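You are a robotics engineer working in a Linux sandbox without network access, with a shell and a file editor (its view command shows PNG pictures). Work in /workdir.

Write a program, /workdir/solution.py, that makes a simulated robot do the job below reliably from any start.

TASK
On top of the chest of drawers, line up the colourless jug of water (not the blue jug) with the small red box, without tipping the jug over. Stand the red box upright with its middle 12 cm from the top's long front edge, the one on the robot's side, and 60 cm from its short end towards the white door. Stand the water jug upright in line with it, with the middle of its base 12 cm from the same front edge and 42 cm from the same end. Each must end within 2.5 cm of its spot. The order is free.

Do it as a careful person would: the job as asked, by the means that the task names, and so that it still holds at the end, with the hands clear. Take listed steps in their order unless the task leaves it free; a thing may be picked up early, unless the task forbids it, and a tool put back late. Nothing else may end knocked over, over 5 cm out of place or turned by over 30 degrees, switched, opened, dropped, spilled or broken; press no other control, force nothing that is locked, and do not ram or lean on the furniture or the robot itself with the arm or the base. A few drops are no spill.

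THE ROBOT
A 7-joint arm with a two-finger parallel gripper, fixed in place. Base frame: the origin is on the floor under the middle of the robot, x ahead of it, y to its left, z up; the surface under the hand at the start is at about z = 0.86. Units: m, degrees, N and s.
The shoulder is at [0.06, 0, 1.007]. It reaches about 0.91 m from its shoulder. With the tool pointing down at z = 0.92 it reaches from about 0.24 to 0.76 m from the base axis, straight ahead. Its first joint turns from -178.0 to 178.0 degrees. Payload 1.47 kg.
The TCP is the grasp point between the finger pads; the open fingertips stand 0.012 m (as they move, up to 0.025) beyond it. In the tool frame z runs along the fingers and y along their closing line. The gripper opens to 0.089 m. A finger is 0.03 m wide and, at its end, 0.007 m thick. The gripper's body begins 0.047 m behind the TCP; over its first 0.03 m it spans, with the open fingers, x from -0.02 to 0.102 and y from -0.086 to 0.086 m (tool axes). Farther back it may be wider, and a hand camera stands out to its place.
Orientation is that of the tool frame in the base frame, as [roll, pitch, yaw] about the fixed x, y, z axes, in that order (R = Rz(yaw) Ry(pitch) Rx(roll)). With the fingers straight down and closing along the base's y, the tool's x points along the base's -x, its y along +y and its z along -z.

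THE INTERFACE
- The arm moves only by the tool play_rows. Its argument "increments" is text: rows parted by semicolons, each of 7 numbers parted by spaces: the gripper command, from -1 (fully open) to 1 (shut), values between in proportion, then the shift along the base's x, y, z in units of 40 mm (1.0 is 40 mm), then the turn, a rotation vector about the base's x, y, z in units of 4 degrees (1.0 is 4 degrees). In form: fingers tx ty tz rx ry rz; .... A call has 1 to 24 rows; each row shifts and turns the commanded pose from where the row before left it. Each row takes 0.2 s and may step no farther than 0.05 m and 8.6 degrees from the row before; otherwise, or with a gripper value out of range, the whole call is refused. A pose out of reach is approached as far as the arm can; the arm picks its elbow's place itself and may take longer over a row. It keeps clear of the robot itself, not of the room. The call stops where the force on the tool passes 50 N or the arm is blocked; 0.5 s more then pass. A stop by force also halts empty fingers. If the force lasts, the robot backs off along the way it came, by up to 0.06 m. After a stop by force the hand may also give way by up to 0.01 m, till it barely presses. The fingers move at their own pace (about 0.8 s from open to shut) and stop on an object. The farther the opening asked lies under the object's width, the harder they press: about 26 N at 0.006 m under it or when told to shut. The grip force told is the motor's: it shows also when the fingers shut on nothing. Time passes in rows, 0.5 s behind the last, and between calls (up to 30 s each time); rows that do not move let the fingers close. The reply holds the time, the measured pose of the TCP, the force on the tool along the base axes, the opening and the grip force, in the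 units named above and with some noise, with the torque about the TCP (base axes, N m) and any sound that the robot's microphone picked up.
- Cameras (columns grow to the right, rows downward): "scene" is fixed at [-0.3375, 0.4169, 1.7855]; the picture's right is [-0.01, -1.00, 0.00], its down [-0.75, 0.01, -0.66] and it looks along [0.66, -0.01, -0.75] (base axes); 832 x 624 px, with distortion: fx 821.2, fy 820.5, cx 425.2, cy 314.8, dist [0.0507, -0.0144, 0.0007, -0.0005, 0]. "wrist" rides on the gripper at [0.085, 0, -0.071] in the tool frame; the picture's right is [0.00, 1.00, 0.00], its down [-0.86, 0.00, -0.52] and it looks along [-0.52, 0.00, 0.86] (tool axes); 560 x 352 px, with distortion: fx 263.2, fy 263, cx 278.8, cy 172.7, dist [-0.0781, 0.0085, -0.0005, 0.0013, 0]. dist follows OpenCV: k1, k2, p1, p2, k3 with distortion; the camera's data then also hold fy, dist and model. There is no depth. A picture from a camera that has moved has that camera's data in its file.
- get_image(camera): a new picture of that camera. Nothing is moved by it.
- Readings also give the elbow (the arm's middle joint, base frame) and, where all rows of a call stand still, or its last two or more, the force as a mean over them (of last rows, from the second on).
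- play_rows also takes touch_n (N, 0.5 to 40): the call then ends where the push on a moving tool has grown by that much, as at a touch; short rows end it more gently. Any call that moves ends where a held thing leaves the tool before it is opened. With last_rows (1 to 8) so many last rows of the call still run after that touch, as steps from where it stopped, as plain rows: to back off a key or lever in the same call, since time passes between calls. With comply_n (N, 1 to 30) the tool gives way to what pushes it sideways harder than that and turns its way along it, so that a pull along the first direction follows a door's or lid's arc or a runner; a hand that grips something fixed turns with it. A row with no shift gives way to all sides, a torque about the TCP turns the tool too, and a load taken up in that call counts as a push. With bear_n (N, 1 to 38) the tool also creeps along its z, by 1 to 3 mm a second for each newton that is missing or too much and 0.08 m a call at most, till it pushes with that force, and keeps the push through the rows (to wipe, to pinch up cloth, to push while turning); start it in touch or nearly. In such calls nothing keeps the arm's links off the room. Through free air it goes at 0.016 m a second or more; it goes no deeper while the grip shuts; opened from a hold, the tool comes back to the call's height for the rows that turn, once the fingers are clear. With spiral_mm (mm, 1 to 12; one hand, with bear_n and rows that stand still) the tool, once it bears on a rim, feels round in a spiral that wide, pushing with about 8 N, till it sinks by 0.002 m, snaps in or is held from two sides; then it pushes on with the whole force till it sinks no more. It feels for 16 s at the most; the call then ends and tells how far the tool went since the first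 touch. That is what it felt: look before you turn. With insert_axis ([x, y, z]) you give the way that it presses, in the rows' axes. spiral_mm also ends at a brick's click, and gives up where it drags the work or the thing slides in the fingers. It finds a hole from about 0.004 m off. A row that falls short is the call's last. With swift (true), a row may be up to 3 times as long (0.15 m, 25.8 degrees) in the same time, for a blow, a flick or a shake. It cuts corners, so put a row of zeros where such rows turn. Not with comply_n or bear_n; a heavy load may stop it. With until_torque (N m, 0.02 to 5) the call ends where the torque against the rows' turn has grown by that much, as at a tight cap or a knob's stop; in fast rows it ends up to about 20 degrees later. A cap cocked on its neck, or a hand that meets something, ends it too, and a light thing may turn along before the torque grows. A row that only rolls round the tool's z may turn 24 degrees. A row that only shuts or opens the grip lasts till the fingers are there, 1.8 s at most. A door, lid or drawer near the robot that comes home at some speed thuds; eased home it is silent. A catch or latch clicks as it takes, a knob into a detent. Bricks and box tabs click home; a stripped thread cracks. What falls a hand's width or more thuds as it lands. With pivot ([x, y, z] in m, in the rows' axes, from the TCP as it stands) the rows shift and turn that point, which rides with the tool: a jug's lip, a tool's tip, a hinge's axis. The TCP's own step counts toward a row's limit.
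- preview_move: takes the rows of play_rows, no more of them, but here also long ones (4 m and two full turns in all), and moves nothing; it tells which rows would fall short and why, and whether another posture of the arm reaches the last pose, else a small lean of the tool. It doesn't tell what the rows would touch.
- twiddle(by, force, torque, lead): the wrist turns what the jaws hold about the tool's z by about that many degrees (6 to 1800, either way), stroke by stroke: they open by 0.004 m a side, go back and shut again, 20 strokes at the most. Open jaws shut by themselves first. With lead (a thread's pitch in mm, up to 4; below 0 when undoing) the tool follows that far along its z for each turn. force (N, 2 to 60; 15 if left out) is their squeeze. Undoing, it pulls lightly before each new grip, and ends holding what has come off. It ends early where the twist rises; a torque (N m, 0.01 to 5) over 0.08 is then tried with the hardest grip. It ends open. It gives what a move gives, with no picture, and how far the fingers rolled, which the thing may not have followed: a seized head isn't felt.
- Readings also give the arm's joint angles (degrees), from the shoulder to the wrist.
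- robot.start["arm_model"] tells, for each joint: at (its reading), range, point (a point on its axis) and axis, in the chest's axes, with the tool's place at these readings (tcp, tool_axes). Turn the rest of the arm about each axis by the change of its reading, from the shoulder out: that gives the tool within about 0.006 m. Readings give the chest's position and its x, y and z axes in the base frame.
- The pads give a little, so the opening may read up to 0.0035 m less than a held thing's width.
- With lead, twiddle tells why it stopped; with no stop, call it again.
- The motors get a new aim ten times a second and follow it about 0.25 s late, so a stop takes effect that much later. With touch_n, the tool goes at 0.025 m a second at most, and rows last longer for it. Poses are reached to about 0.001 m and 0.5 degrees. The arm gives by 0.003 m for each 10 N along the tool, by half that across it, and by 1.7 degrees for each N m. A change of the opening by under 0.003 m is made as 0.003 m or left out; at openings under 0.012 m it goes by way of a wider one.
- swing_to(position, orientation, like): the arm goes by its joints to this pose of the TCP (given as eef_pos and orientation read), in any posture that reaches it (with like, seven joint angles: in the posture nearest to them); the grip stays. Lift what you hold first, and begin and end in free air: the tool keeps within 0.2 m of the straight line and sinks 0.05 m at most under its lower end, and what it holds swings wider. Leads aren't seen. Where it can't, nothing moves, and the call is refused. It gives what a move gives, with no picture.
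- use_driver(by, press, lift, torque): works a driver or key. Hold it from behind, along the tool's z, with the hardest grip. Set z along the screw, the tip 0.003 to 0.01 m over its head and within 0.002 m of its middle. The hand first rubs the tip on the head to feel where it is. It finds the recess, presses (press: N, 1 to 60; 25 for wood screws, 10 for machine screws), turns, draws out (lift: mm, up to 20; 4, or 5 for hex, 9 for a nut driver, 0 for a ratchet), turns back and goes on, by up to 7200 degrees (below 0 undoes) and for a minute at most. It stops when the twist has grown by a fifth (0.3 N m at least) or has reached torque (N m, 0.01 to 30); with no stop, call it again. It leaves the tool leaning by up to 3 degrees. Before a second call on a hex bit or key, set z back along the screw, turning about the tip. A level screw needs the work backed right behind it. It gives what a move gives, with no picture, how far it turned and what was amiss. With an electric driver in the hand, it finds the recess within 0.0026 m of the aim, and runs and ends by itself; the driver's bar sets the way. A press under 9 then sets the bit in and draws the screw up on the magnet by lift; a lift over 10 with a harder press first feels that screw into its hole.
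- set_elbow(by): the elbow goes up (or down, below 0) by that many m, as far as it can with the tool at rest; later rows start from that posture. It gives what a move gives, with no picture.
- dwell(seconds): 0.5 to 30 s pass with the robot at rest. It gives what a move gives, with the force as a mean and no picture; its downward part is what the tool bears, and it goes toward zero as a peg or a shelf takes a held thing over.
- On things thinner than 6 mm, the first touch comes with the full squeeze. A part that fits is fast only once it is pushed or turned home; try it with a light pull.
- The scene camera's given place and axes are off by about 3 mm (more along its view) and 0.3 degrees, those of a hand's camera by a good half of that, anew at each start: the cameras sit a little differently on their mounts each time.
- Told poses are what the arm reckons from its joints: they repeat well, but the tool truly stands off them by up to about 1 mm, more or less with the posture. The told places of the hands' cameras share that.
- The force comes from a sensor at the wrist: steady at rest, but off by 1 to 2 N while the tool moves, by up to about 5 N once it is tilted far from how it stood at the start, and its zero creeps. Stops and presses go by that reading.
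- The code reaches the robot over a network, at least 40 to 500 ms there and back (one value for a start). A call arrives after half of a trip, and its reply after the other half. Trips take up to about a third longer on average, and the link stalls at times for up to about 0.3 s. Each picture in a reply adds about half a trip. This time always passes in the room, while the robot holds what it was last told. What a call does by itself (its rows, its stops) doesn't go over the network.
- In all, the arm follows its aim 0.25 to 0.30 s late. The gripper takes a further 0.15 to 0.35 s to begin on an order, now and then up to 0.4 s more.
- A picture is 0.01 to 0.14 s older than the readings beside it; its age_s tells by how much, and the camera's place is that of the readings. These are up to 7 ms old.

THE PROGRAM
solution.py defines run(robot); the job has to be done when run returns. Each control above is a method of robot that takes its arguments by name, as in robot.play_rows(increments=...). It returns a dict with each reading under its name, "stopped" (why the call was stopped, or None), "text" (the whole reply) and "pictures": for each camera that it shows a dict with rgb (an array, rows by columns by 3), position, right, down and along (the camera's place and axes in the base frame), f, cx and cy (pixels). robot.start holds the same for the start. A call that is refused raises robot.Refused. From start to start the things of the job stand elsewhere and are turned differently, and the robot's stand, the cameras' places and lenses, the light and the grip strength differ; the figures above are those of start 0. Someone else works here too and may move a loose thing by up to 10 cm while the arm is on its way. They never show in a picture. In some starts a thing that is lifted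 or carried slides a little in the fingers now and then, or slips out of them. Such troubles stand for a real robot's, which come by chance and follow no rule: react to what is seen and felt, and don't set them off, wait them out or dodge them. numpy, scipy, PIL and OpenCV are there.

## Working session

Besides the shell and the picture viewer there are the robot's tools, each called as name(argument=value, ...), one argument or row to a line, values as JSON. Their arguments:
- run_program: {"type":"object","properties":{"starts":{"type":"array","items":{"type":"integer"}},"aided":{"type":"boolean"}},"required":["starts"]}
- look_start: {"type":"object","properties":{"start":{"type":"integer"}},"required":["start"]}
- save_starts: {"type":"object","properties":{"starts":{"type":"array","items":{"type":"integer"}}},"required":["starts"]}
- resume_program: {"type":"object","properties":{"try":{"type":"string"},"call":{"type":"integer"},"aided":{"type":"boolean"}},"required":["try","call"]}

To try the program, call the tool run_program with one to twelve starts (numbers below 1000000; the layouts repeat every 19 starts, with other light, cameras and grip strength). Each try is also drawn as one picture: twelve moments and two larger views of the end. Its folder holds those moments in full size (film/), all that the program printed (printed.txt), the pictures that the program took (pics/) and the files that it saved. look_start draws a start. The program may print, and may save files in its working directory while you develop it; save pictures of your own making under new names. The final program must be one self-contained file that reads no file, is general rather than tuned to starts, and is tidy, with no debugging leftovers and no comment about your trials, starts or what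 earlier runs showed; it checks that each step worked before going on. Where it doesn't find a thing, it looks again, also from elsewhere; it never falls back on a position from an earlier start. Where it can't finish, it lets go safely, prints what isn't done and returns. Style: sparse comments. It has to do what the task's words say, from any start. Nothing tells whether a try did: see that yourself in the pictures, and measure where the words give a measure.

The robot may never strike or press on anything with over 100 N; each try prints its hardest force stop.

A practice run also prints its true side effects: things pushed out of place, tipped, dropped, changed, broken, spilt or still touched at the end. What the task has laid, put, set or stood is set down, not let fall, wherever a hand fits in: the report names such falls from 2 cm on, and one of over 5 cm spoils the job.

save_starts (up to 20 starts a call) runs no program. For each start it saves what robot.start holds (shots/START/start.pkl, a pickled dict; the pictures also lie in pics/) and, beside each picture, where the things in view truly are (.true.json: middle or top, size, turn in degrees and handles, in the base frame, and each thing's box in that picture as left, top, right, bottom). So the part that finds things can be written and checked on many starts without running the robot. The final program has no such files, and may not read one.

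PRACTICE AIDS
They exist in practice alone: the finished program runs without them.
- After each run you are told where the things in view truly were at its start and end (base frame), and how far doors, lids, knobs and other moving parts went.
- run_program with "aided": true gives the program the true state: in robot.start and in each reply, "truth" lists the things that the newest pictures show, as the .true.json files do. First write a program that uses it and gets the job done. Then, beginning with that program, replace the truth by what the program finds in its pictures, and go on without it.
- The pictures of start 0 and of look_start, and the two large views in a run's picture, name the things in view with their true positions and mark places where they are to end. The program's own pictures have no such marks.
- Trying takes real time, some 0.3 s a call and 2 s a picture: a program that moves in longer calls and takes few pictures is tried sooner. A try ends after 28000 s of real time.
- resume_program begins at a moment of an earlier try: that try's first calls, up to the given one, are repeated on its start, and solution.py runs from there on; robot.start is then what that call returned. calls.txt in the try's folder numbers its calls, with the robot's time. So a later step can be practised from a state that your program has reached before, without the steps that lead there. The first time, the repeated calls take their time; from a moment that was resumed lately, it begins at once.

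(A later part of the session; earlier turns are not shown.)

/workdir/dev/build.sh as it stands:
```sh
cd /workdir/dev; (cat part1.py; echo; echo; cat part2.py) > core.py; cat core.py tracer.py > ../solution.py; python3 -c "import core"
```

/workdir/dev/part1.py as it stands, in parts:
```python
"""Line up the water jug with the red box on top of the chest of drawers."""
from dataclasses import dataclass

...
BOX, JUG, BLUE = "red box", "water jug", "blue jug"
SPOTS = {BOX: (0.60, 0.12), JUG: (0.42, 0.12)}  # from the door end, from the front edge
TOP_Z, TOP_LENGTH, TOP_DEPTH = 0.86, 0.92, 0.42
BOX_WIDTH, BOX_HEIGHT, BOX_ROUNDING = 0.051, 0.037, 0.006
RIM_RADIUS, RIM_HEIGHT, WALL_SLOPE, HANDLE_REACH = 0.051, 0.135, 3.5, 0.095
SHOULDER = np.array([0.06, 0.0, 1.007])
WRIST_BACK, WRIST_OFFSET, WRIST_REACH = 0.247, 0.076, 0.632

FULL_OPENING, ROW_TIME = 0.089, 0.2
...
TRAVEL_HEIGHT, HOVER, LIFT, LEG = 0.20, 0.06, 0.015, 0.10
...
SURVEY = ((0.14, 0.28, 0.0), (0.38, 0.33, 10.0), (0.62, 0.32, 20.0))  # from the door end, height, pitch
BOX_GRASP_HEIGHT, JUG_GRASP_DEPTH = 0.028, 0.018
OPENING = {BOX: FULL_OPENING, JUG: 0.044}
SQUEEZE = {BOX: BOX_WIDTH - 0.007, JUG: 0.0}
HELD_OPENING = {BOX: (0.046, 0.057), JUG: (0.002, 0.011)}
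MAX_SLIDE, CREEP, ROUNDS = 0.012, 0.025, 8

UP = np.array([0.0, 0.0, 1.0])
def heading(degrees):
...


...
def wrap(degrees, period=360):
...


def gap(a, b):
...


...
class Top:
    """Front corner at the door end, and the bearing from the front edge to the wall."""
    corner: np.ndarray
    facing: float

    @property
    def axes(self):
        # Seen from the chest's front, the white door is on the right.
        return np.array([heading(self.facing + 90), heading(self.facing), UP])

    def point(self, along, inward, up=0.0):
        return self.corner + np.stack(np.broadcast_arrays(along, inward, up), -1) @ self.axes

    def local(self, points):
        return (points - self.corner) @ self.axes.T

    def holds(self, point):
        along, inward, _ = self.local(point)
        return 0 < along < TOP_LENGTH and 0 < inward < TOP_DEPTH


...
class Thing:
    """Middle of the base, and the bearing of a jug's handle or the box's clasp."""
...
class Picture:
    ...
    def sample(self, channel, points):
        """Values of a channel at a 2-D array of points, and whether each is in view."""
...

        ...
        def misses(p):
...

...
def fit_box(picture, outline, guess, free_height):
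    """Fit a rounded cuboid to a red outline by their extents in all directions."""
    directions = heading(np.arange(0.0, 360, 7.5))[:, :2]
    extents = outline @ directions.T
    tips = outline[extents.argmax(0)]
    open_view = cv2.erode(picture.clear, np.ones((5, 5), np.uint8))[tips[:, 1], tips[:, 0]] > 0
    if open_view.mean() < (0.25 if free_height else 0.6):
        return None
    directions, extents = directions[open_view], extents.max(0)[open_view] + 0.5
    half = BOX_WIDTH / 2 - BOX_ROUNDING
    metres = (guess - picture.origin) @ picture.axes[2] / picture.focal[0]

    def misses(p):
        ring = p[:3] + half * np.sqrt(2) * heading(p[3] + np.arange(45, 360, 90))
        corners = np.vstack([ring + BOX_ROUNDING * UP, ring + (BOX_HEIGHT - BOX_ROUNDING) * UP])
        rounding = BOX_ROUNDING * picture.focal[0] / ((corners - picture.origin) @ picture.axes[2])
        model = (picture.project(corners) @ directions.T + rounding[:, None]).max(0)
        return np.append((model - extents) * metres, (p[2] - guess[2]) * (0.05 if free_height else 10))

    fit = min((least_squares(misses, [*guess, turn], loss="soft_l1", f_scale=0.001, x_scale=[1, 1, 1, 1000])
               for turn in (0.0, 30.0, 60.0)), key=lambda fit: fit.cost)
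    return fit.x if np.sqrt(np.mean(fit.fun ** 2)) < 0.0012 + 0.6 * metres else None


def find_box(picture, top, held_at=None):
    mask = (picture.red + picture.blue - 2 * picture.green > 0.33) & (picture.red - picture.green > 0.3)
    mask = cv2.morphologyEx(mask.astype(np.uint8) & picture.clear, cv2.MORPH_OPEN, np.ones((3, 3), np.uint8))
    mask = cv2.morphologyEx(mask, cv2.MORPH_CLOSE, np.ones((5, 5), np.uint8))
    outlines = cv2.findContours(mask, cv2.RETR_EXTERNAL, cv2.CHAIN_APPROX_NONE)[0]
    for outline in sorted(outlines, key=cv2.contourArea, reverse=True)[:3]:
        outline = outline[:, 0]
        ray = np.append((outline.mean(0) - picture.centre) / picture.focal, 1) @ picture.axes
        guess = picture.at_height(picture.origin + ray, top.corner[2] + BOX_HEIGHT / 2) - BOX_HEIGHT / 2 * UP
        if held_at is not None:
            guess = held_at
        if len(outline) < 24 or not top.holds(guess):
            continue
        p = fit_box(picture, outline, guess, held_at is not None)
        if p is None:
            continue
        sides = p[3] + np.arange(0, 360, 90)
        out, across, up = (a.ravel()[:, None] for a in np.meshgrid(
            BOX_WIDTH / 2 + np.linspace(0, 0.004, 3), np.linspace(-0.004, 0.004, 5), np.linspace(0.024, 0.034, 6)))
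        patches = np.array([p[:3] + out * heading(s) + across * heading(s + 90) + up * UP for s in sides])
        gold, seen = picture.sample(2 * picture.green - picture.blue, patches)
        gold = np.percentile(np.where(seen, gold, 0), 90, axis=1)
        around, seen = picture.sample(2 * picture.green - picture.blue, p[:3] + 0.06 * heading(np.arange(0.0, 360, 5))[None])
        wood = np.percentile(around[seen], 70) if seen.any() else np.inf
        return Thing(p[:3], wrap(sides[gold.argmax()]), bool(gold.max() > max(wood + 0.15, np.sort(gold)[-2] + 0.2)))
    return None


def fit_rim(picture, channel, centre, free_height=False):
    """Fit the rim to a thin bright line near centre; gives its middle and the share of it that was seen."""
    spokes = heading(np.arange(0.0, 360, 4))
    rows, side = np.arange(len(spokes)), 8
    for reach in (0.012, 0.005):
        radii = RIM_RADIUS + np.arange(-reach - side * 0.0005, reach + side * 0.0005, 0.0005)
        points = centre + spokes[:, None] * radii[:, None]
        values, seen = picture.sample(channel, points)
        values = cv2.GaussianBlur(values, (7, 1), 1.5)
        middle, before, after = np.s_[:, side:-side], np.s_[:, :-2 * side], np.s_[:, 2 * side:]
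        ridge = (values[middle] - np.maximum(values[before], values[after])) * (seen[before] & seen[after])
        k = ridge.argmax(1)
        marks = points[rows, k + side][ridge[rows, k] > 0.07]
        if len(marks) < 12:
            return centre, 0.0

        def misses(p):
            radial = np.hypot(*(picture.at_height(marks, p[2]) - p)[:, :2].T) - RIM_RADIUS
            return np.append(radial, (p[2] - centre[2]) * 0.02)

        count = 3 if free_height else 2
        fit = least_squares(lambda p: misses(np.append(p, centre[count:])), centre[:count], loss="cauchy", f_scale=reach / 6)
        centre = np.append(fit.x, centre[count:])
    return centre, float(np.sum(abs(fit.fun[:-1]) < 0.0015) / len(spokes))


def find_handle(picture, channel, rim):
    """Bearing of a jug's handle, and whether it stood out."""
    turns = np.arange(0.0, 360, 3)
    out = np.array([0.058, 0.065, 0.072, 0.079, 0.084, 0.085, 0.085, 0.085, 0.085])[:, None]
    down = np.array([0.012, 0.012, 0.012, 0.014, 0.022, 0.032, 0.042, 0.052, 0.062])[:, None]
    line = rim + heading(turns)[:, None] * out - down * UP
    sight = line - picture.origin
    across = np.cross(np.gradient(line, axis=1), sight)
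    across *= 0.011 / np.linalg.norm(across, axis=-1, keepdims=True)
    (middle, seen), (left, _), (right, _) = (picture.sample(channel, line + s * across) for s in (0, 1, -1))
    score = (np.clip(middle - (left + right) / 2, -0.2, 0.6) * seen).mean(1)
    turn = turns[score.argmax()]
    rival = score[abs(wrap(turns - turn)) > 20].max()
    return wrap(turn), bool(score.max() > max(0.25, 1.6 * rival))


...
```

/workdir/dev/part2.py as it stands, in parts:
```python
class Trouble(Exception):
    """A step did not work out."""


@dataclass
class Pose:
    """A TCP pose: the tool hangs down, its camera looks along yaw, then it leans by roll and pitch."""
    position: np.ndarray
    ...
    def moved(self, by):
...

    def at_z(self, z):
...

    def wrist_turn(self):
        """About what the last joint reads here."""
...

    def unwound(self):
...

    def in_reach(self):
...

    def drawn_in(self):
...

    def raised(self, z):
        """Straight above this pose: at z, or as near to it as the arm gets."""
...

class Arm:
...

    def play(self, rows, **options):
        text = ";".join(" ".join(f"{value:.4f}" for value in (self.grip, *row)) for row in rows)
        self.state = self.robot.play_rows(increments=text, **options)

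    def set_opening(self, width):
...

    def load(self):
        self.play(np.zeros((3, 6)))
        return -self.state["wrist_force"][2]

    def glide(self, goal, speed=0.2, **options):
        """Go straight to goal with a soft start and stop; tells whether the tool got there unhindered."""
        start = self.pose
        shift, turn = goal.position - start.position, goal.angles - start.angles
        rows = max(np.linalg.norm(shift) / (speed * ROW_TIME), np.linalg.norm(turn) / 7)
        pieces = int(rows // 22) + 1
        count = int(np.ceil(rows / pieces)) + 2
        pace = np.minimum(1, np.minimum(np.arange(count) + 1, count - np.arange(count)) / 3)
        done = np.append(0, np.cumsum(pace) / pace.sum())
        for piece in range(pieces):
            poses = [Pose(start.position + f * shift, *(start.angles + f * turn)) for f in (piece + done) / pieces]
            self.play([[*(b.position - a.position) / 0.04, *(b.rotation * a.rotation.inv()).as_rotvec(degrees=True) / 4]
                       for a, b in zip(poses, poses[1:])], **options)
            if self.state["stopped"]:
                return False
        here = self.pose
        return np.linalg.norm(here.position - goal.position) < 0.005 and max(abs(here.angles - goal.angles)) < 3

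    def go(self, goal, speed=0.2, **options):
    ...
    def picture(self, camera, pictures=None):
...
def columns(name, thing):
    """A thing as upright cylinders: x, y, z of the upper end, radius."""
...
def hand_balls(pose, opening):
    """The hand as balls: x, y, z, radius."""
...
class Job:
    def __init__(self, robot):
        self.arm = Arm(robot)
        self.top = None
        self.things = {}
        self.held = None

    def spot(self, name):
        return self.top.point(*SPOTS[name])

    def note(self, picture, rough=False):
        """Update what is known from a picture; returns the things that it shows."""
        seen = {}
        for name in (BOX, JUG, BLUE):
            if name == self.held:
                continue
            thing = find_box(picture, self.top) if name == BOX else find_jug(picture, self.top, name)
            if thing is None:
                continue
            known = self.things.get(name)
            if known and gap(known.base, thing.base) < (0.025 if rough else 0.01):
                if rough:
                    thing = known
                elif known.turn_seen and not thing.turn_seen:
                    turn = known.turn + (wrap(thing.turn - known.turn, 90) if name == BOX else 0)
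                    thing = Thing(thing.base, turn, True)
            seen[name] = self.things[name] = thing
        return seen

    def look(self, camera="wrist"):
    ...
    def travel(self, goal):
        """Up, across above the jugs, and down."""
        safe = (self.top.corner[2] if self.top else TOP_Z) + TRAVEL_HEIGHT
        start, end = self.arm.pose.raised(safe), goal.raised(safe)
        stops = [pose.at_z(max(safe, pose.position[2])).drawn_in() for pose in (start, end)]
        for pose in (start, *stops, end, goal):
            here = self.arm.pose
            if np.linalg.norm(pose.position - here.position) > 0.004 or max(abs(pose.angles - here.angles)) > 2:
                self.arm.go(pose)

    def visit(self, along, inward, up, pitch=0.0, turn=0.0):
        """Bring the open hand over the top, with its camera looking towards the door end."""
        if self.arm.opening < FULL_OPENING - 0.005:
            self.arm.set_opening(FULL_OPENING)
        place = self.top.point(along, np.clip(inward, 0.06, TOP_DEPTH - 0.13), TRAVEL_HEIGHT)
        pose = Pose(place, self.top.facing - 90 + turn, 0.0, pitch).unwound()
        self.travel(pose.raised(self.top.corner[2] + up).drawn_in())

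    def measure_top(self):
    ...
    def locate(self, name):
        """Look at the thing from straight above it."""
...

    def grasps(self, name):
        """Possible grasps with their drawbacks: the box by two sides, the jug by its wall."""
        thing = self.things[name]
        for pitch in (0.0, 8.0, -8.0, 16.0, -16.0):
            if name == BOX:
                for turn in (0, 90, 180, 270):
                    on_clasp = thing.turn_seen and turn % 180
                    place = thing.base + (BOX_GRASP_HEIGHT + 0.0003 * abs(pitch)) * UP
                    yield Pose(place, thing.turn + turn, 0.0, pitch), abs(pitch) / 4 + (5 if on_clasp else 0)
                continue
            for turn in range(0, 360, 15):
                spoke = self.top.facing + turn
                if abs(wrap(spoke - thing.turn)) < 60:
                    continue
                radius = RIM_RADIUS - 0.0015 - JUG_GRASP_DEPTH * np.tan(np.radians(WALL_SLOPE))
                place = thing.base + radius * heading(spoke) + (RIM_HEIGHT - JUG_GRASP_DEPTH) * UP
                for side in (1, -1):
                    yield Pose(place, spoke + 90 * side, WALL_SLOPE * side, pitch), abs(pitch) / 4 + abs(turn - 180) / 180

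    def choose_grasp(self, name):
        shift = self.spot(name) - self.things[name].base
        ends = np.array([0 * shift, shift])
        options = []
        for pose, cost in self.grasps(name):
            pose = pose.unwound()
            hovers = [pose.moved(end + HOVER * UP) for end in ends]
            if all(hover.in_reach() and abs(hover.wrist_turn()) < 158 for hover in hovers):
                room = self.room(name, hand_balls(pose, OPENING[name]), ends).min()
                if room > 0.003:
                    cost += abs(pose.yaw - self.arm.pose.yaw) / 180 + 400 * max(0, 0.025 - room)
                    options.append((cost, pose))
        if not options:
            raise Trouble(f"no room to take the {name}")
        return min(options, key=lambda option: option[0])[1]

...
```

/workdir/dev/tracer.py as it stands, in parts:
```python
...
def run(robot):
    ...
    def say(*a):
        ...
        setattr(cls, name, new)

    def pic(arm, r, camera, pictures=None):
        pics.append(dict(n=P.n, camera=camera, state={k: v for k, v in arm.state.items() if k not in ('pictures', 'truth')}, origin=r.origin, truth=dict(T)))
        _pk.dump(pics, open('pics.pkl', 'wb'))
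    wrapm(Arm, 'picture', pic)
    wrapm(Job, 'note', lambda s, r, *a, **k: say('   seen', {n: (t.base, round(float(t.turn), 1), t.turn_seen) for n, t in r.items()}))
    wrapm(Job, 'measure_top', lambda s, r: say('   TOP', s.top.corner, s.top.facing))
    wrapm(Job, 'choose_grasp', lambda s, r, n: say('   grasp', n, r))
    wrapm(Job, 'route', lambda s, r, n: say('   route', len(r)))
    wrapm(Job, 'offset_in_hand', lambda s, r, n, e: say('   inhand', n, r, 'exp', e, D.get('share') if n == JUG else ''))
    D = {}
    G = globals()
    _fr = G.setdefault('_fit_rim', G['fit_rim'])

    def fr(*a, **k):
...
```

View /workdir/dev/z1.png

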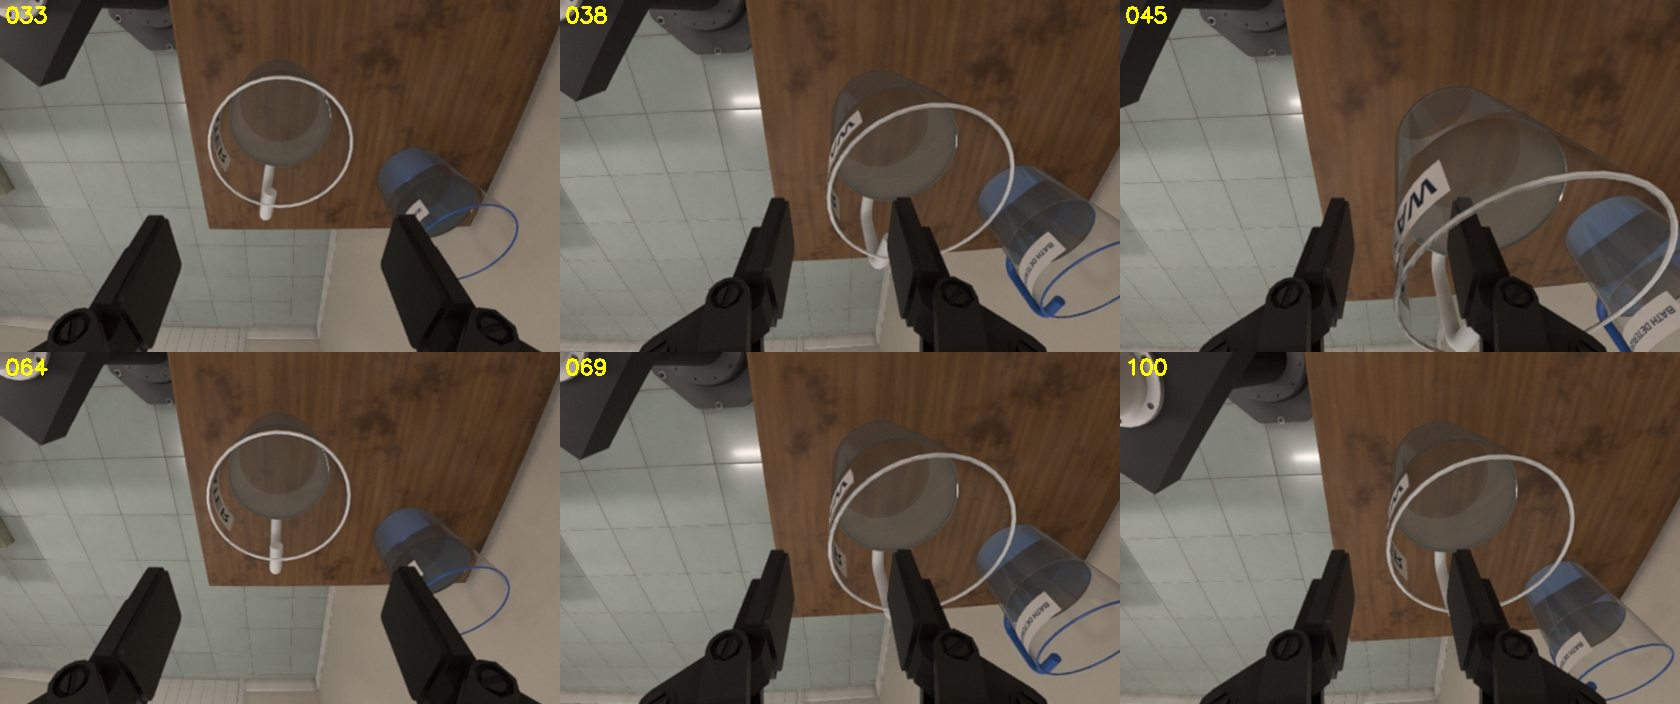

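```bash
cd /workdir/dev; python3 - <<'E'
p=open('part1.py').read()
old=p[p.index("    (middle, seen), (left, _), (right, _)"):p.index("    turn = turns[score.argmax()]")]
new='''    (middle, left, right), seen = zip(*(picture.sample(channel, line + side * across) for side in (0, 1, -1)))
    score = (np.clip(middle - (left + right) / 2, -0.2, 0.6) * np.all(seen, axis=0)).mean(1)
'''
open('part1.py','w').write(p.replace(old,new))
E
sh build.sh; python3 t_handle.py 009 010 011
```

```text
009_start1 -5 -2 -2 1 1? -2
009_start2 -2 1 -2? 0
009_start3 1 1 -2? -1
009_start4 -2 -2? -2 67? 0
009_start5 -2 -2 -2? -2 -23? -2
009_start6 -2 -2 1 142? 109? -1
009_start7 -2 -2 -152? -122? 1 106? -1
009_start8 -2 -2 -2? -2 79? -1
010_start11 -131? -2 1 106? 109? -1
010_start12 -2 1 121? -104? -1
010_start13 1 -2? -2 73? 0 0 105? 108? -1 -1
010_start14 -8 -5 1 142? 1 -140? 1 -2? 1
010_start16 -17? -2 1 1 106? 52? 1
010_start17 112? 1 -161? -2 82? -1
010_start18 1 -2 1 106? 1
010_start9 -2 1 -152? 1 -2? -131? 1
011_start121 1 -152? -122? 1 106? -131? 0
011_start131 -5? 1? -161? -2? 82? 1
011_start153 -5 -2 -2 1 -2? -2? 109? -1? -1 -133? -133? 0 0 66? 96? 99? -3
011_start159 -2 -2? 64? 1 -2? -2
011_start169 -5? 1? -161? 1? 1? 73? 4? -2 82? 91? 1
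011_start172 -8 -2 -2 1 -2? 109? 1
[]
```

```bash
cd /workdir/dev; python3 - <<'E'
q=open('part2.py').read()

q=q.replace('''class Trouble(Exception):
    """A step did not work out."""
''','''class Trouble(Exception):
    """A step did not work out."""


class Blocked(Trouble):
    """Something stands in the way."""
''')

q=q.replace('''    def play(self, rows, **options):''','''    @property
    def load(self):
        return -self.state["wrist_force"][2]

    def play(self, rows, **options):''')
q=q.replace('''    def load(self):
        self.play(np.zeros((3, 6)))
        return -self.state["wrist_force"][2]

''','')
q=q.replace('''        self.held = None

    def spot(self, name):
        return self.top.point(*SPOTS[name])
''','''        self.held = None
        self.placings, self.failures = Counter(), Counter()

    @property
    def safe_z(self):
        return (self.top.corner[2] if self.top else TOP_Z) + TRAVEL_HEIGHT

    def spot(self, name):
        return self.top.point(*SPOTS[name])

    def miss(self, name):
        return gap(self.things[name].base, self.spot(name)) if name in self.things else np.inf

    def places(self):
        """A grid of places that are well on the top."""
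        grid = np.meshgrid(np.arange(0.08, TOP_LENGTH - 0.07, 0.04), np.arange(0.07, TOP_DEPTH - 0.07, 0.03))
        return self.top.point(*grid).reshape(-1, 3)
''')
q=q.replace("gap(known.base, thing.base) < (0.025 if rough else 0.01)","gap(known.base, thing.base) < SAME_PLACE")
q=q.replace('''        safe = (self.top.corner[2] if self.top else TOP_Z) + TRAVEL_HEIGHT
        start, end = self.arm.pose.raised(safe), goal.raised(safe)
        stops = [pose.at_z(max(safe, pose.position[2])).drawn_in() for pose in (start, end)]
''','''        start, end = self.arm.pose.raised(self.safe_z), goal.raised(self.safe_z)
        stops = [pose.at_z(max(self.safe_z, pose.position[2])).drawn_in() for pose in (start, end)]
''')
q=q.replace('''        if self.arm.opening < FULL_OPENING - 0.005:
            self.arm.set_opening(FULL_OPENING)
''','''        self.arm.open_to(FULL_OPENING)
''')
q=q.replace('''    def glide(self, goal''','''    def open_to(self, width):
        for _ in range(3):
            if abs(self.opening - width) < 0.005:
                return
            self.set_opening(width)
        raise Trouble("the fingers do not move as told")

    def glide(self, goal''')

q=q[:q.index("    def choose_grasp(self, name):")]+'''    def choose_grasp(self, name, goal):
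        shift = goal - self.things[name].base
        ends = np.array([0 * shift, shift])
        options = []
        for pose, cost in self.grasps(name):
            pose = pose.unwound()
            hovers = [pose.moved(end + HOVER * UP) for end in ends]
            if all(hover.in_reach() and abs(hover.wrist_turn()) < WRIST_RANGE for hover in hovers):
                room = self.room(name, hand_balls(pose, OPENING[name]), ends).min()
                if room > 0.003:
                    cost += abs(pose.yaw - self.arm.pose.yaw) / 180 + 400 * max(0, 0.025 - room)
                    options.append((cost, pose))
        if not options:
            raise Blocked("there is no room for the hand")
        return min(options, key=lambda option: option[0])[1]

    def route(self, name, grasp, goal):
        """The shortest way to goal, with one bend at most, that keeps clear; as places of the thing's base."""
        thing = self.things[name]
        carried = np.array(columns(name, thing))
        carried[:, 2] = thing.base[2]
        balls = np.vstack([carried, hand_balls(grasp, OPENING[name])])
        first, last = self.room(name, balls, np.array([thing.base, goal]) - thing.base)
        options = []
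        for way in [[thing.base, goal]] + [[thing.base, bend, goal] for bend in self.places()]:
            legs = list(zip(way, way[1:]))
            places = np.vstack([np.linspace(a, b, int(gap(a, b) / 0.01) + 2) for a, b in legs])
            room = self.room(name, balls, places - thing.base)
            if room.min() > min(0.008, first - 0.002) and last > 0:
                cost = sum(gap(a, b) for a, b in legs) + 0.03 * len(legs) + np.maximum(0, 0.03 - room).sum()
                options.append((cost, legs))
        if not options:
            raise Blocked("its way is blocked")
        legs = min(options, key=lambda option: option[0])[1]
        return [place for a, b in legs for place in np.linspace(a, b, int(gap(a, b) / LEG) + 2)[1:]]

    def offset_in_hand(self, name, expected):
        """Where the thing's base is from the TCP, seen from close by; None if it isn't about where expected."""
        picture, tcp = self.arm.picture("wrist"), self.arm.pose.position
        if name == BOX:
            box = find_box(picture, self.top, tcp + expected)
            return box and box.base - tcp
        rim, share = fit_rim(picture, picture.red, tcp + expected + RIM_HEIGHT * UP, free_height=True)
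        return rim - RIM_HEIGHT * UP - tcp if share > 0.2 else None

    def approach(self, name, goal):
        """Get the open fingers round the thing; gives its offset from the TCP and its way to goal."""
        arm = self.arm
        planned = self.locate(name)
        grasp = self.choose_grasp(name, goal)
        arm.open_to(OPENING[name])
        self.travel(grasp.moved(HOVER * UP))
        thing = self.look().get(name)
        if thing is None or gap(thing.base, planned.base) > SAME_PLACE:
            raise Trouble("it is no longer where it was")
        twist = wrap(thing.turn - planned.turn, 90 if name == BOX else 360)
        if abs(twist) > 20:
            raise Trouble("it is no longer turned as it was")
        grasp = grasp.moved(thing.base - planned.base)
        grasp.yaw += twist if name == BOX else 0
        if self.room(name, hand_balls(grasp, OPENING[name]), np.zeros((1, 3)))[0] < 0:
            raise Blocked("something stands too near it")
        way = self.route(name, grasp, goal)
        arm.go(grasp.moved((HOVER - 0.008) * UP))
        arm.go(grasp, CREEP, touch_n=5)
        expected = thing.base - arm.pose.position
        offset = self.offset_in_hand(name, expected)
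        if offset is None or gap(offset, expected) > 0.008:
            raise Trouble("it is not between the fingers")
        return offset, way

    def check_hold(self, name, expected):
        narrowest, widest = HELD_OPENING[name]
        if not narrowest < self.arm.opening < widest:
            raise Trouble("it is not held")
        offset = self.offset_in_hand(name, expected)
        if offset is None:
            raise Trouble("it is not seen in the fingers")
        return offset

    def carry(self, name, goal):
        """Take the thing and carry it low and slowly to goal, watching and feeling the hold on the way."""
        arm = self.arm
        offset, way = self.approach(name, goal)
        empty, self.held = arm.load, name
        arm.set_opening(SQUEEZE[name])
        first = offset = self.check_hold(name, offset)
        grasp = arm.pose
        start = grasp.position + first
        for place, guard in [(start, {})] + [(place, {"touch_n": 2.5}) for place in way]:
            arm.go(Pose(np.append(place[:2], start[2] + LIFT) - offset, *grasp.angles), CREEP, **guard)
            offset = self.check_hold(name, offset)
            self.things[name].base = self.top.point(*self.top.local(arm.pose.position + offset)[:2])
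            if np.linalg.norm(offset - first) > MAX_SLIDE:
                raise Trouble("it has slid in the fingers")
            if name == JUG and arm.load - empty < 1.5:
                raise Trouble("its weight is not on the hand")

    def let_go(self):
        """Set down what is held, open the fingers and draw the hand straight up."""
        arm, name = self.arm, self.held
        if name:
            if arm.opening > HELD_OPENING[name][0]:
                arm.glide(arm.pose.at_z(self.top.corner[2] + GRASP_HEIGHT[name] - 0.004), CREEP / 2, touch_n=4)
            arm.open_to(OPENING[name])
            self.held = None
        if arm.pose.position[2] < self.safe_z - 0.005:
            arm.glide(arm.pose.raised(self.safe_z), 0.08)

    def attempt(self, name, goal):
        """One go at moving the thing; False if something stood in the way."""
        blocked = False
        try:
            self.carry(name, goal)
            self.placings[name] += 1
        except (Trouble, self.arm.robot.Refused) as trouble:
            print(f"Moving the {name}: {trouble}.")
            self.failures[name] += 1
            blocked = isinstance(trouble, Blocked)
        self.let_go()
        return not blocked

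    def make_way(self):
        """Stand the jug aside, clear of the box and its spot."""
        jug = self.locate(JUG)
        taken = [self.spot(BOX)] + [thing.base for name, thing in self.things.items() if name != JUG]
        free = [place for place in self.places() if all(gap(place, other) > 0.22 for other in taken)]
        if free:
            self.attempt(JUG, min(free, key=lambda place: gap(place, jug.base)))

    def review(self):
        """Look at the spots with the hand clear; gives the things that are not on theirs yet."""
        self.visit(SPOTS[BOX][0] - 0.04, SPOTS[BOX][1], 0.3)
        seen = self.look()
        for name in SPOTS:
            if name not in seen and self.miss(name) < SAME_PLACE:
                self.locate(name)
        return [name for name in SPOTS if self.miss(name) > TOLERANCES[min(self.placings[name], 2)]]

    def work(self):
        self.measure_top()
        wanted = [BOX, JUG]
        for _ in range(ROUNDS):
            wanted.sort(key=lambda name: self.failures[name] // 4)
            if not any(self.attempt(name, self.spot(name)) for name in wanted) and BOX in wanted:
                self.make_way()
            wanted = self.review()
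            if not wanted:
                return


def run(robot):
    job = Job(robot)
    try:
        job.work()
    except (Trouble, robot.Refused) as trouble:
        print(f"Not done: the box and the jug are not known to be lined up ({trouble}).")
        with suppress(Trouble, robot.Refused):
            job.let_go()
        return
    for name in SPOTS:
        miss = job.miss(name)
        where = f"stands {miss * 100:.1f} cm from its spot" if np.isfinite(miss) else "was not found"
        print(f"{'Done' if miss <= TOLERANCES[-1] else 'Not done'}: the {name} {where}.")
'''
old=q[q.index("    def grasps(self, name):"):q.index("    def choose_grasp")]
new='''    def grasps(self, name):
        """Possible grasps with their drawbacks: the box by two sides, the jug by its wall."""
        thing = self.things[name]
        middle = thing.base + GRASP_HEIGHT[name] * UP
        wall = RIM_RADIUS - 0.0015 - (RIM_HEIGHT - GRASP_HEIGHT[JUG]) * np.tan(np.radians(WALL_SLOPE))
        for pitch in (0.0, 8.0, -8.0, 16.0, -16.0):
            if name == BOX:
                for turn in (0, 90, 180, 270):
                    on_clasp = thing.turn_seen and turn % 180
                    pose = Pose(middle + 0.0003 * abs(pitch) * UP, thing.turn + turn, 0.0, pitch)
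                    yield pose, abs(pitch) / 4 + (5 if on_clasp else 0)
                continue
            for turn in range(0, 360, 15):
                spoke = self.top.facing + turn
                for side in (1, -1) if abs(wrap(spoke - thing.turn)) >= 60 else ():
                    pose = Pose(middle + wall * heading(spoke), spoke + 90 * side, WALL_SLOPE * side, pitch)
                    yield pose, abs(pitch) / 4 + abs(turn - 180) / 180

'''
q=q.replace(old,new)
open('part2.py','w').write(q)

p=open('part1.py').read()
p=p.replace("from dataclasses import dataclass","from collections import Counter\nfrom contextlib import suppress\nfrom dataclasses import dataclass")
p=p.replace("WRIST_BACK, WRIST_OFFSET, WRIST_REACH = 0.247, 0.076, 0.632","WRIST_BACK, WRIST_OFFSET, WRIST_REACH, WRIST_RANGE = 0.247, 0.076, 0.632, 158")
p=p.replace("BOX_GRASP_HEIGHT, JUG_GRASP_DEPTH = 0.028, 0.018","GRASP_HEIGHT = {BOX: 0.028, JUG: RIM_HEIGHT - 0.018}")
p=p.replace("MAX_SLIDE, CREEP, ROUNDS = 0.012, 0.025, 8","MAX_SLIDE, SAME_PLACE, CREEP, ROUNDS = 0.012, 0.022, 0.025, 20\nTOLERANCES = (0.006, 0.012, 0.018)  # after no, one and more complete placings")
open('part1.py','w').write(p)
t=open('tracer.py').read()
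t=t.replace("lambda s, r, n: say('   grasp', n, r)","lambda s, r, n, g: say('   grasp', n, r)").replace("lambda s, r, n: say('   route', len(r))","lambda s, r, n, *a: say('   route', len(r))")
open('tracer.py','w').write(t)
E
sh build.sh; awk 'length>120{print FILENAME": "FNR": "length}' core.py; python3 -m pyflakes core.py
```

```text
core.py: 246: 125
core.py: 273: 125
python3.13: No module named pyflakes
```

```bash
cd /workdir/dev; python3 - <<'E'
p=open('part1.py').read()
old=p[p.index("        gold, seen = picture.sample(2 * picture.green"):p.index("    return None\n\n\ndef fit_rim")]
print(old)
a=p.index("        sides = p[3] + np.arange(0, 360, 90)")
b=p.index("    return None\n\n\ndef fit_rim")
p=p[:a]+"        return Thing(p[:3], *find_clasp(picture, p[:3], p[3]))\n"+p[b:]
p=p.replace('''        p = fit_box(picture, outline, guess, held_at is not None)
        if p is None:
            continue
        return Thing(p[:3], *find_clasp(picture, p[:3], p[3]))
''','''        p = fit_box(picture, outline, guess, held_at is not None)
        if p is not None:
            return Thing(p[:3], *find_clasp(picture, p[:3], p[3]))
''')
p=p.replace('''def find_box(picture, top, held_at=None):
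''','''def find_clasp(picture, base, turn):
    """Bearing of the box's side with the golden clasp, and whether it stood out."""
    channel = 2 * picture.green - picture.blue
    sides = turn + np.arange(0, 360, 90)
    out, across, up = (a.ravel()[:, None] for a in np.meshgrid(
        BOX_WIDTH / 2 + np.linspace(0, 0.004, 3), np.linspace(-0.004, 0.004, 5), np.linspace(0.024, 0.034, 6)))
    patches = np.array([base + out * heading(side) + across * heading(side + 90) + up * UP for side in sides])
    gold, seen = picture.sample(channel, patches)
    gold = np.percentile(np.where(seen, gold, 0), 90, axis=1)
    around, seen = picture.sample(channel, base + 0.06 * heading(np.arange(0.0, 360, 5))[None])
    wood = np.percentile(around[seen], 70) if seen.any() else np.inf
    return wrap(sides[gold.argmax()]), bool(gold.max() > max(wood + 0.15, np.sort(gold)[-2] + 0.2))


def find_box(picture, top, held_at=None):
''')
p=p.replace('''        fit = least_squares(lambda p: misses(np.append(p, centre[count:])), centre[:count], loss="cauchy", f_scale=reach / 6)
''','''        fit = least_squares(lambda p: misses(np.append(p, centre[count:])), centre[:count],
                            loss="cauchy", f_scale=reach / 6)
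''')
open('part1.py','w').write(p)
E
sh build.sh; awk 'length>120{print FILENAME": "FNR": "length}' core.py; wc -l core.py
```

```text
        gold, seen = picture.sample(2 * picture.green - picture.blue, patches)
        gold = np.percentile(np.where(seen, gold, 0), 90, axis=1)
        around, seen = picture.sample(2 * picture.green - picture.blue, p[:3] + 0.06 * heading(np.arange(0.0, 360, 5))[None])
        wood = np.percentile(around[seen], 70) if seen.any() else np.inf
        return Thing(p[:3], wrap(sides[gold.argmax()]), bool(gold.max() > max(wood + 0.15, np.sort(gold)[-2] + 0.2)))

782 core.py
```

run_program(
  starts=[100,101,102,103,104,105,106,107,108,109],
  aided=true,
)

```text
start 100: the program ran to its end; ended at 106 s after 58 calls; force stops 0; side effects: none; picture: runs/012_start100/film.png
truly, at the start (base frame, m): red ring box middle [0.061, 0.553, 0.873], turned 90.0 degrees; stock chest top top [0.262, 0.403, 0.86], turned 45.0 degrees; water jug middle [0.5, 0.216, 0.928], turned -55.0 degrees; red ring box lid middle [0.061, 0.553, 0.89], turned to -0.0 degrees (shut 0.0, open 100.0)
truly, at the end (base frame, m): red ring box middle [0.14, 0.481, 0.873], turned 92.0 degrees; stock chest top top [0.262, 0.403, 0.86], turned 45.0 degrees; water jug middle [0.28, 0.335, 0.928], turned -57.0 degrees; red ring box lid middle [0.14, 0.481, 0.89], turned to -0.0 degrees (shut 0.0, open 100.0); signets drawer middle [0.26, 0.401, 0.78], slid to 0.0 (shut 0.0, open 0.26); finished drawer middle [0.053, 0.608, 0.78], slid to 0.0 (shut 0.0, open 0.26)
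truly, parts that move: red ring box lid turns from 0 (shut) to 100 (open) degrees: -0 at the start, -0 to -0 on the way, -0 at the end; wire drawer slides from 0 (shut) to 260 (open) mm: 0 at the start, 0 to 0 on the way, 0 at the end; signets drawer slides from 0 (shut) to 260 (open) mm: 0 at the start, 0 to 0 on the way, 0 at the end; finished drawer slides from 0 (shut) to 260 (open) mm: 0 at the start, 0 to 0 on the way, 0 at the end; tools drawer slides from 0 (shut) to 260 (open) mm: 0 at the start, 0 to 0 on the way, 0 at the end
Moving the red box: it is no longer where it was.
Done: the red box stands 0.2 cm from its spot.
Done: the water jug stands 0.3 cm from its spot.

start 101: the program ran to its end; ended at 93 s after 56 calls; force stops 0; side effects: none; picture: runs/012_start101/film.png
truly, at the start (base frame, m): red ring box middle [0.159, 0.511, 0.873], turned 146.0 degrees; stock chest top top [0.332, 0.332, 0.86], turned 45.0 degrees; water jug middle [0.413, 0.244, 0.928], turned -55.0 degrees; red ring box lid middle [0.159, 0.511, 0.89], turned to -0.0 degrees (shut 0.0, open 100.0); finished drawer middle [0.124, 0.538, 0.78], slid to 0.0 (shut 0.0, open 0.26); sheet drawer middle [0.124, 0.538, 0.683], slid to 0.0 (shut 0.0, open 0.26); signets drawer middle [0.331, 0.331, 0.78], slid to 0.0 (shut 0.0, open 0.26)
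truly, at the end (base frame, m): red ring box middle [0.206, 0.41, 0.873], turned 145.0 degrees; stock chest top top [0.332, 0.332, 0.86], turned 45.0 degrees; water jug middle [0.348, 0.266, 0.928], turned -56.0 degrees; red ring box lid middle [0.207, 0.41, 0.89], turned to -0.0 degrees (shut 0.0, open 100.0); signets drawer middle [0.331, 0.331, 0.78], slid to 0.0 (shut 0.0, open 0.26); finished drawer middle [0.124, 0.538, 0.78], slid to 0.0 (shut 0.0, open 0.26)
truly, parts that move: red ring box lid turns from 0 (shut) to 100 (open) degrees: -0 at the start, -0 to -0 on the way, -0 at the end; finished drawer slides from 0 (shut) to 260 (open) mm: 0 at the start, 0 to 0 on the way, 0 at the end; sheet drawer slides from 0 (shut) to 260 (open) mm: 0 at the start, 0 to 0 on the way, 0 at the end; signets drawer slides from 0 (shut) to 260 (open) mm: 0 at the start, 0 to 0 on the way, 0 at the end; wire drawer slides from 0 (shut) to 260 (open) mm: 0 at the start, 0 to 0 on the way, 0 at the end; stones drawer slides from 0 (shut) to 260 (open) mm: 0 at the start, 0 to 0 on the way, 0 at the end; scrap drawer slides from 0 (shut) to 260 (open) mm: 0 at the start, 0 to 0 on the way, 0 at the end; orders drawer slides from 0 (shut) to 260 (open) mm: 0 at the start, 0 to 0 on the way, 0 at the end
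Moving the red box: it is no longer where it was.
Done: the red box stands 0.2 cm from its spot.
Done: the water jug stands 0.1 cm from its spot.

start 102: the program ran to its end; ended at 71 s after 49 calls; force stops 0; side effects: none; picture: runs/012_start102/film.png
truly, at the start (base frame, m): red ring box middle [0.189, 0.631, 0.873], turned -39.0 degrees; stock chest top top [0.332, 0.474, 0.86], turned 45.0 degrees; water jug middle [0.416, 0.493, 0.928], turned -55.0 degrees; red ring box lid middle [0.189, 0.632, 0.89], turned to -0.0 degrees (shut 0.0, open 100.0); signets drawer middle [0.331, 0.472, 0.78], slid to 0.0 (shut 0.0, open 0.26); finished drawer middle [0.124, 0.679, 0.78], slid to 0.0 (shut 0.0, open 0.26)
truly, at the end (base frame, m): red ring box middle [0.208, 0.551, 0.873], turned -39.0 degrees; stock chest top top [0.332, 0.474, 0.86], turned 45.0 degrees; water jug middle [0.349, 0.406, 0.928], turned -56.0 degrees; red ring box lid middle [0.208, 0.551, 0.89], turned to -0.0 degrees (shut 0.0, open 100.0)
truly, parts that move: red ring box lid turns from 0 (shut) to 100 (open) degrees: -0 at the start, -0 to -0 on the way, -0 at the end; signets drawer slides from 0 (shut) to 260 (open) mm: 0 at the start, 0 to 0 on the way, 0 at the end; finished drawer slides from 0 (shut) to 260 (open) mm: 0 at the start, 0 to 0 on the way, 0 at the end; wire drawer slides from 0 (shut) to 260 (open) mm: 0 at the start, 0 to 0 on the way, 0 at the end
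Done: the red box stands 0.2 cm from its spot.
Done: the water jug stands 0.2 cm from its spot.

start 103: the program ran to its end; ended at 84 s after 50 calls; force stops 0; side effects: none; picture: runs/012_start103/film.png
truly, at the start (base frame, m): red ring box middle [0.161, 0.548, 0.873], turned -109.0 degrees; stock chest top top [0.332, 0.403, 0.86], turned 45.0 degrees; water jug middle [0.504, 0.138, 0.928], turned -55.0 degrees; red ring box lid middle [0.161, 0.548, 0.89], turned to -0.0 degrees (shut 0.0, open 100.0); signets drawer middle [0.331, 0.401, 0.78], slid to 0.0 (shut 0.0, open 0.26); jug of bath detergent middle [0.704, 0.237, 0.928], turned -45.0 degrees; wire drawer middle [0.538, 0.194, 0.78], slid to 0.0 (shut 0.0, open 0.26)
truly, at the end (base frame, m): red ring box middle [0.207, 0.482, 0.873], turned -109.0 degrees; stock chest top top [0.332, 0.403, 0.86], turned 45.0 degrees; water jug middle [0.349, 0.338, 0.928], turned -54.0 degrees; red ring box lid middle [0.207, 0.482, 0.89], turned to -0.0 degrees (shut 0.0, open 100.0); signets drawer middle [0.331, 0.401, 0.78], slid to 0.0 (shut 0.0, open 0.26); finished drawer middle [0.124, 0.608, 0.78], slid to 0.0 (shut 0.0, open 0.26)
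truly, parts that move: red ring box lid turns from 0 (shut) to 100 (open) degrees: -0 at the start, -0 to -0 on the way, -0 at the end; signets drawer slides from 0 (shut) to 260 (open) mm: 0 at the start, 0 to 0 on the way, 0 at the end; wire drawer slides from 0 (shut) to 260 (open) mm: 0 at the start, 0 to 0 on the way, 0 at the end; finished drawer slides from 0 (shut) to 260 (open) mm: 0 at the start, 0 to 0 on the way, 0 at the end; sheet drawer slides from 0 (shut) to 260 (open) mm: 0 at the start, 0 to 0 on the way, 0 at the end; stones drawer slides from 0 (shut) to 260 (open) mm: 0 at the start, 0 to 0 on the way, 0 at the end; scrap drawer slides from 0 (shut) to 260 (open) mm: 0 at the start, 0 to 0 on the way, 0 at the end; orders drawer slides from 0 (shut) to 260 (open) mm: 0 at the start, 0 to 0 on the way, 0 at the end
Done: the red box stands 0.3 cm from its spot.
Done: the water jug stands 0.2 cm from its spot.

start 104: the program ran to its end; ended at 75 s after 46 calls; force stops 0; side effects: none; picture: runs/012_start104/film.png
truly, at the start (base frame, m): red ring box middle [0.156, 0.607, 0.873], turned -13.0 degrees; stock chest top top [0.332, 0.474, 0.86], turned 45.0 degrees; water jug middle [0.425, 0.454, 0.928], turned -55.0 degrees; wire drawer middle [0.538, 0.265, 0.78], slid to 0.0 (shut 0.0, open 0.26); jug of bath detergent middle [0.721, 0.325, 0.928], turned -45.0 degrees
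truly, at the end (base frame, m): red ring box middle [0.21, 0.551, 0.873], turned -13.0 degrees; stock chest top top [0.332, 0.474, 0.86], turned 45.0 degrees; water jug middle [0.35, 0.408, 0.928], turned -56.0 degrees; red ring box lid middle [0.21, 0.551, 0.89], turned to -0.0 degrees (shut 0.0, open 100.0); signets drawer middle [0.331, 0.472, 0.78], slid to 0.0 (shut 0.0, open 0.26); finished drawer middle [0.124, 0.679, 0.78], slid to 0.0 (shut 0.0, open 0.26)
truly, parts that move: wire drawer slides from 0 (shut) to 260 (open) mm: 0 at the start, 0 to 0 on the way, 0 at the end; signets drawer slides from 0 (shut) to 260 (open) mm: 0 at the start, 0 to 0 on the way, 0 at the end; red ring box lid turns from 0 (shut) to 100 (open) degrees: -0 at the start, -0 to -0 on the way, -0 at the end; finished drawer slides from 0 (shut) to 260 (open) mm: 0 at the start, 0 to 0 on the way, 0 at the end; sheet drawer slides from 0 (shut) to 260 (open) mm: 0 at the start, 0 to 0 on the way, 0 at the end; stones drawer slides from 0 (shut) to 260 (open) mm: 0 at the start, 0 to 0 on the way, 0 at the end; scrap drawer slides from 0 (shut) to 260 (open) mm: 0 at the start, 0 to 0 on the way, 0 at the end; orders drawer slides from 0 (shut) to 260 (open) mm: 0 at the start, 0 to 0 on the way, 0 at the end
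Done: the red box stands 0.1 cm from its spot.
Done: the water jug stands 0.2 cm from its spot.

start 105: the program ran to its end; ended at 75 s after 46 calls; force stops 0; side effects: none; picture: runs/012_start105/film.png
truly, at the start (base frame, m): red ring box middle [0.159, 0.624, 0.873], turned 94.0 degrees; stock chest top top [0.332, 0.474, 0.86], turned 45.0 degrees; water jug middle [0.422, 0.374, 0.928], turned -55.0 degrees; jug of bath detergent middle [0.704, 0.307, 0.928], turned -45.0 degrees; wire drawer middle [0.538, 0.265, 0.78], slid to 0.0 (shut 0.0, open 0.26); signets drawer middle [0.331, 0.472, 0.78], slid to 0.0 (shut 0.0, open 0.26); tools drawer middle [0.538, 0.265, 0.683], slid to 0.0 (shut 0.0, open 0.26)
truly, at the end (base frame, m): red ring box middle [0.209, 0.552, 0.873], turned 94.0 degrees; stock chest top top [0.332, 0.474, 0.86], turned 45.0 degrees; water jug middle [0.348, 0.405, 0.928], turned -56.0 degrees; red ring box lid middle [0.209, 0.552, 0.89], turned to -0.0 degrees (shut 0.0, open 100.0); signets drawer middle [0.331, 0.472, 0.78], slid to 0.0 (shut 0.0, open 0.26); finished drawer middle [0.124, 0.679, 0.78], slid to 0.0 (shut 0.0, open 0.26)
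truly, parts that move: wire drawer slides from 0 (shut) to 260 (open) mm: 0 at the start, 0 to 0 on the way, 0 at the end; signets drawer slides from 0 (shut) to 260 (open) mm: 0 at the start, 0 to 0 on the way, 0 at the end; tools drawer slides from 0 (shut) to 260 (open) mm: 0 at the start, 0 to 0 on the way, 0 at the end; red ring box lid turns from 0 (shut) to 100 (open) degrees: -0 at the start, -0 to -0 on the way, -0 at the end; finished drawer slides from 0 (shut) to 260 (open) mm: 0 at the start, 0 to 0 on the way, 0 at the end; sheet drawer slides from 0 (shut) to 260 (open) mm: 0 at the start, 0 to 0 on the way, 0 at the end; stones drawer slides from 0 (shut) to 260 (open) mm: 0 at the start, 0 to 0 on the way, 0 at the end; scrap drawer slides from 0 (shut) to 260 (open) mm: 0 at the start, 0 to 0 on the way, 0 at the end
Done: the red box stands 0.2 cm from its spot.
Done: the water jug stands 0.1 cm from its spot.

start 106: the program ran to its end; ended at 118 s after 70 calls; force stops 0; side effects: none; picture: runs/012_start106/film.png
truly, at the start (base frame, m): red ring box middle [0.096, 0.586, 0.873], turned -125.0 degrees; stock chest top top [0.297, 0.438, 0.86], turned 45.0 degrees; water jug middle [0.415, 0.247, 0.928], turned -55.0 degrees; jug of bath detergent middle [0.704, 0.271, 0.928], turned -45.0 degrees; wire drawer middle [0.502, 0.23, 0.78], slid to 0.0 (shut 0.0, open 0.26)
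truly, at the end (base frame, m): red ring box middle [0.174, 0.516, 0.873], turned -125.0 degrees; stock chest top top [0.297, 0.438, 0.86], turned 45.0 degrees; water jug middle [0.314, 0.374, 0.928], turned -54.0 degrees; red ring box lid middle [0.174, 0.517, 0.89], turned to -0.0 degrees (shut 0.0, open 100.0)
truly, parts that move: wire drawer slides from 0 (shut) to 260 (open) mm: 0 at the start, 0 to 0 on the way, 0 at the end; red ring box lid turns from 0 (shut) to 100 (open) degrees: -0 at the start, -0 to -0 on the way, -0 at the end
Moving the water jug: stopped in row 14: the force on the tool changed by as much as was asked; the commanded pose now lies on the row's line, as far along as the tool got.
Done: the red box stands 0.1 cm from its spot.
Done: the water jug stands 0.2 cm from its spot.

start 107: the program ran to its end; ended at 103 s after 58 calls; force stops 0; side effects: none; picture: runs/012_start107/film.png
truly, at the start (base frame, m): red ring box middle [0.116, 0.516, 0.873], turned -33.0 degrees; stock chest top top [0.297, 0.368, 0.86], turned 45.0 degrees; water jug middle [0.4, 0.17, 0.928], turned -55.0 degrees; jug of bath detergent middle [0.674, 0.231, 0.928], turned -45.0 degrees; wire drawer middle [0.502, 0.159, 0.78], slid to 0.0 (shut 0.0, open 0.26); signets drawer middle [0.295, 0.366, 0.78], slid to 0.0 (shut 0.0, open 0.26)
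truly, at the end (base frame, m): red ring box middle [0.174, 0.443, 0.873], turned -36.0 degrees; stock chest top top [0.297, 0.368, 0.86], turned 45.0 degrees; water jug middle [0.314, 0.3, 0.928], turned -55.0 degrees; red ring box lid middle [0.174, 0.443, 0.89], turned to 0.0 degrees (shut 0.0, open 100.0); signets drawer middle [0.295, 0.366, 0.78], slid to 0.0 (shut 0.0, open 0.26); finished drawer middle [0.088, 0.573, 0.78], slid to 0.0 (shut 0.0, open 0.26)
truly, parts that move: wire drawer slides from 0 (shut) to 260 (open) mm: 0 at the start, 0 to 0 on the way, 0 at the end; signets drawer slides from 0 (shut) to 260 (open) mm: 0 at the start, 0 to 0 on the way, 0 at the end; red ring box lid turns from 0 (shut) to 100 (open) degrees: -0 at the start, -0 to 0.1 on the way, 0 at the end; finished drawer slides from 0 (shut) to 260 (open) mm: 0 at the start, 0 to 0 on the way, 0 at the end; sheet drawer slides from 0 (shut) to 260 (open) mm: 0 at the start, 0 to 0 on the way, 0 at the end; stones drawer slides from 0 (shut) to 260 (open) mm: 0 at the start, 0 to 0 on the way, 0 at the end; scrap drawer slides from 0 (shut) to 260 (open) mm: 0 at the start, 0 to 0 on the way, 0 at the end; orders drawer slides from 0 (shut) to 260 (open) mm: 0 at the start, 0 to 0 on the way, 0 at the end
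Moving the red box: it is no longer where it was.
Done: the red box stands 0.1 cm from its spot.
Done: the water jug stands 0.1 cm from its spot.

start 108: the program ran to its end; ended at 88 s after 52 calls; force stops 0; side effects: none; picture: runs/012_start108/film.png
truly, at the start (base frame, m): red ring box middle [0.151, 0.576, 0.873], turned 69.0 degrees; stock chest top top [0.332, 0.403, 0.86], turned 45.0 degrees; water jug middle [0.568, 0.167, 0.928], turned -55.0 degrees; red ring box lid middle [0.151, 0.576, 0.89], turned to -0.0 degrees (shut 0.0, open 100.0); signets drawer middle [0.331, 0.401, 0.78], slid to 0.0 (shut 0.0, open 0.26); finished drawer middle [0.124, 0.608, 0.78], slid to 0.0 (shut 0.0, open 0.26)
truly, at the end (base frame, m): red ring box middle [0.207, 0.48, 0.873], turned 69.0 degrees; stock chest top top [0.332, 0.403, 0.86], turned 45.0 degrees; water jug middle [0.346, 0.337, 0.928], turned -55.0 degrees; red ring box lid middle [0.207, 0.48, 0.89], turned to -0.0 degrees (shut 0.0, open 100.0); signets drawer middle [0.331, 0.401, 0.78], slid to 0.0 (shut 0.0, open 0.26); finished drawer middle [0.124, 0.608, 0.78], slid to 0.0 (shut 0.0, open 0.26)
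truly, parts that move: red ring box lid turns from 0 (shut) to 100 (open) degrees: -0 at the start, -0 to -0 on the way, -0 at the end; signets drawer slides from 0 (shut) to 260 (open) mm: 0 at the start, 0 to 0 on the way, 0 at the end; finished drawer slides from 0 (shut) to 260 (open) mm: 0 at the start, 0 to 0 on the way, 0 at the end; wire drawer slides from 0 (shut) to 260 (open) mm: 0 at the start, 0 to 0 on the way, 0 at the end
Done: the red box stands 0.1 cm from its spot.
Done: the water jug stands 0.1 cm from its spot.

start 109: the program ran to its end; ended at 98 s after 50 calls; force stops 0; side effects: none; picture: runs/012_start109/film.png
truly, at the start (base frame, m): red ring box middle [0.097, 0.595, 0.873], turned 172.0 degrees; stock chest top top [0.297, 0.438, 0.86], turned 45.0 degrees; water jug middle [0.445, 0.465, 0.928], turned -55.0 degrees; red ring box lid middle [0.097, 0.595, 0.89], turned to -0.0 degrees (shut 0.0, open 100.0); finished drawer middle [0.088, 0.644, 0.78], slid to 0.0 (shut 0.0, open 0.26)
truly, at the end (base frame, m): red ring box middle [0.174, 0.516, 0.873], turned 172.0 degrees; stock chest top top [0.297, 0.438, 0.86], turned 45.0 degrees; water jug middle [0.311, 0.374, 0.928], turned -51.0 degrees; red ring box lid middle [0.174, 0.516, 0.89], turned to -0.0 degrees (shut 0.0, open 100.0)
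truly, parts that move: red ring box lid turns from 0 (shut) to 100 (open) degrees: -0 at the start, -0 to -0 on the way, -0 at the end; finished drawer slides from 0 (shut) to 260 (open) mm: 0 at the start, 0 to 0 on the way, 0 at the end; wire drawer slides from 0 (shut) to 260 (open) mm: 0 at the start, 0 to 0 on the way, 0 at the end
Done: the red box stands 0.1 cm from its spot.
Done: the water jug stands 0.4 cm from its spot.
```

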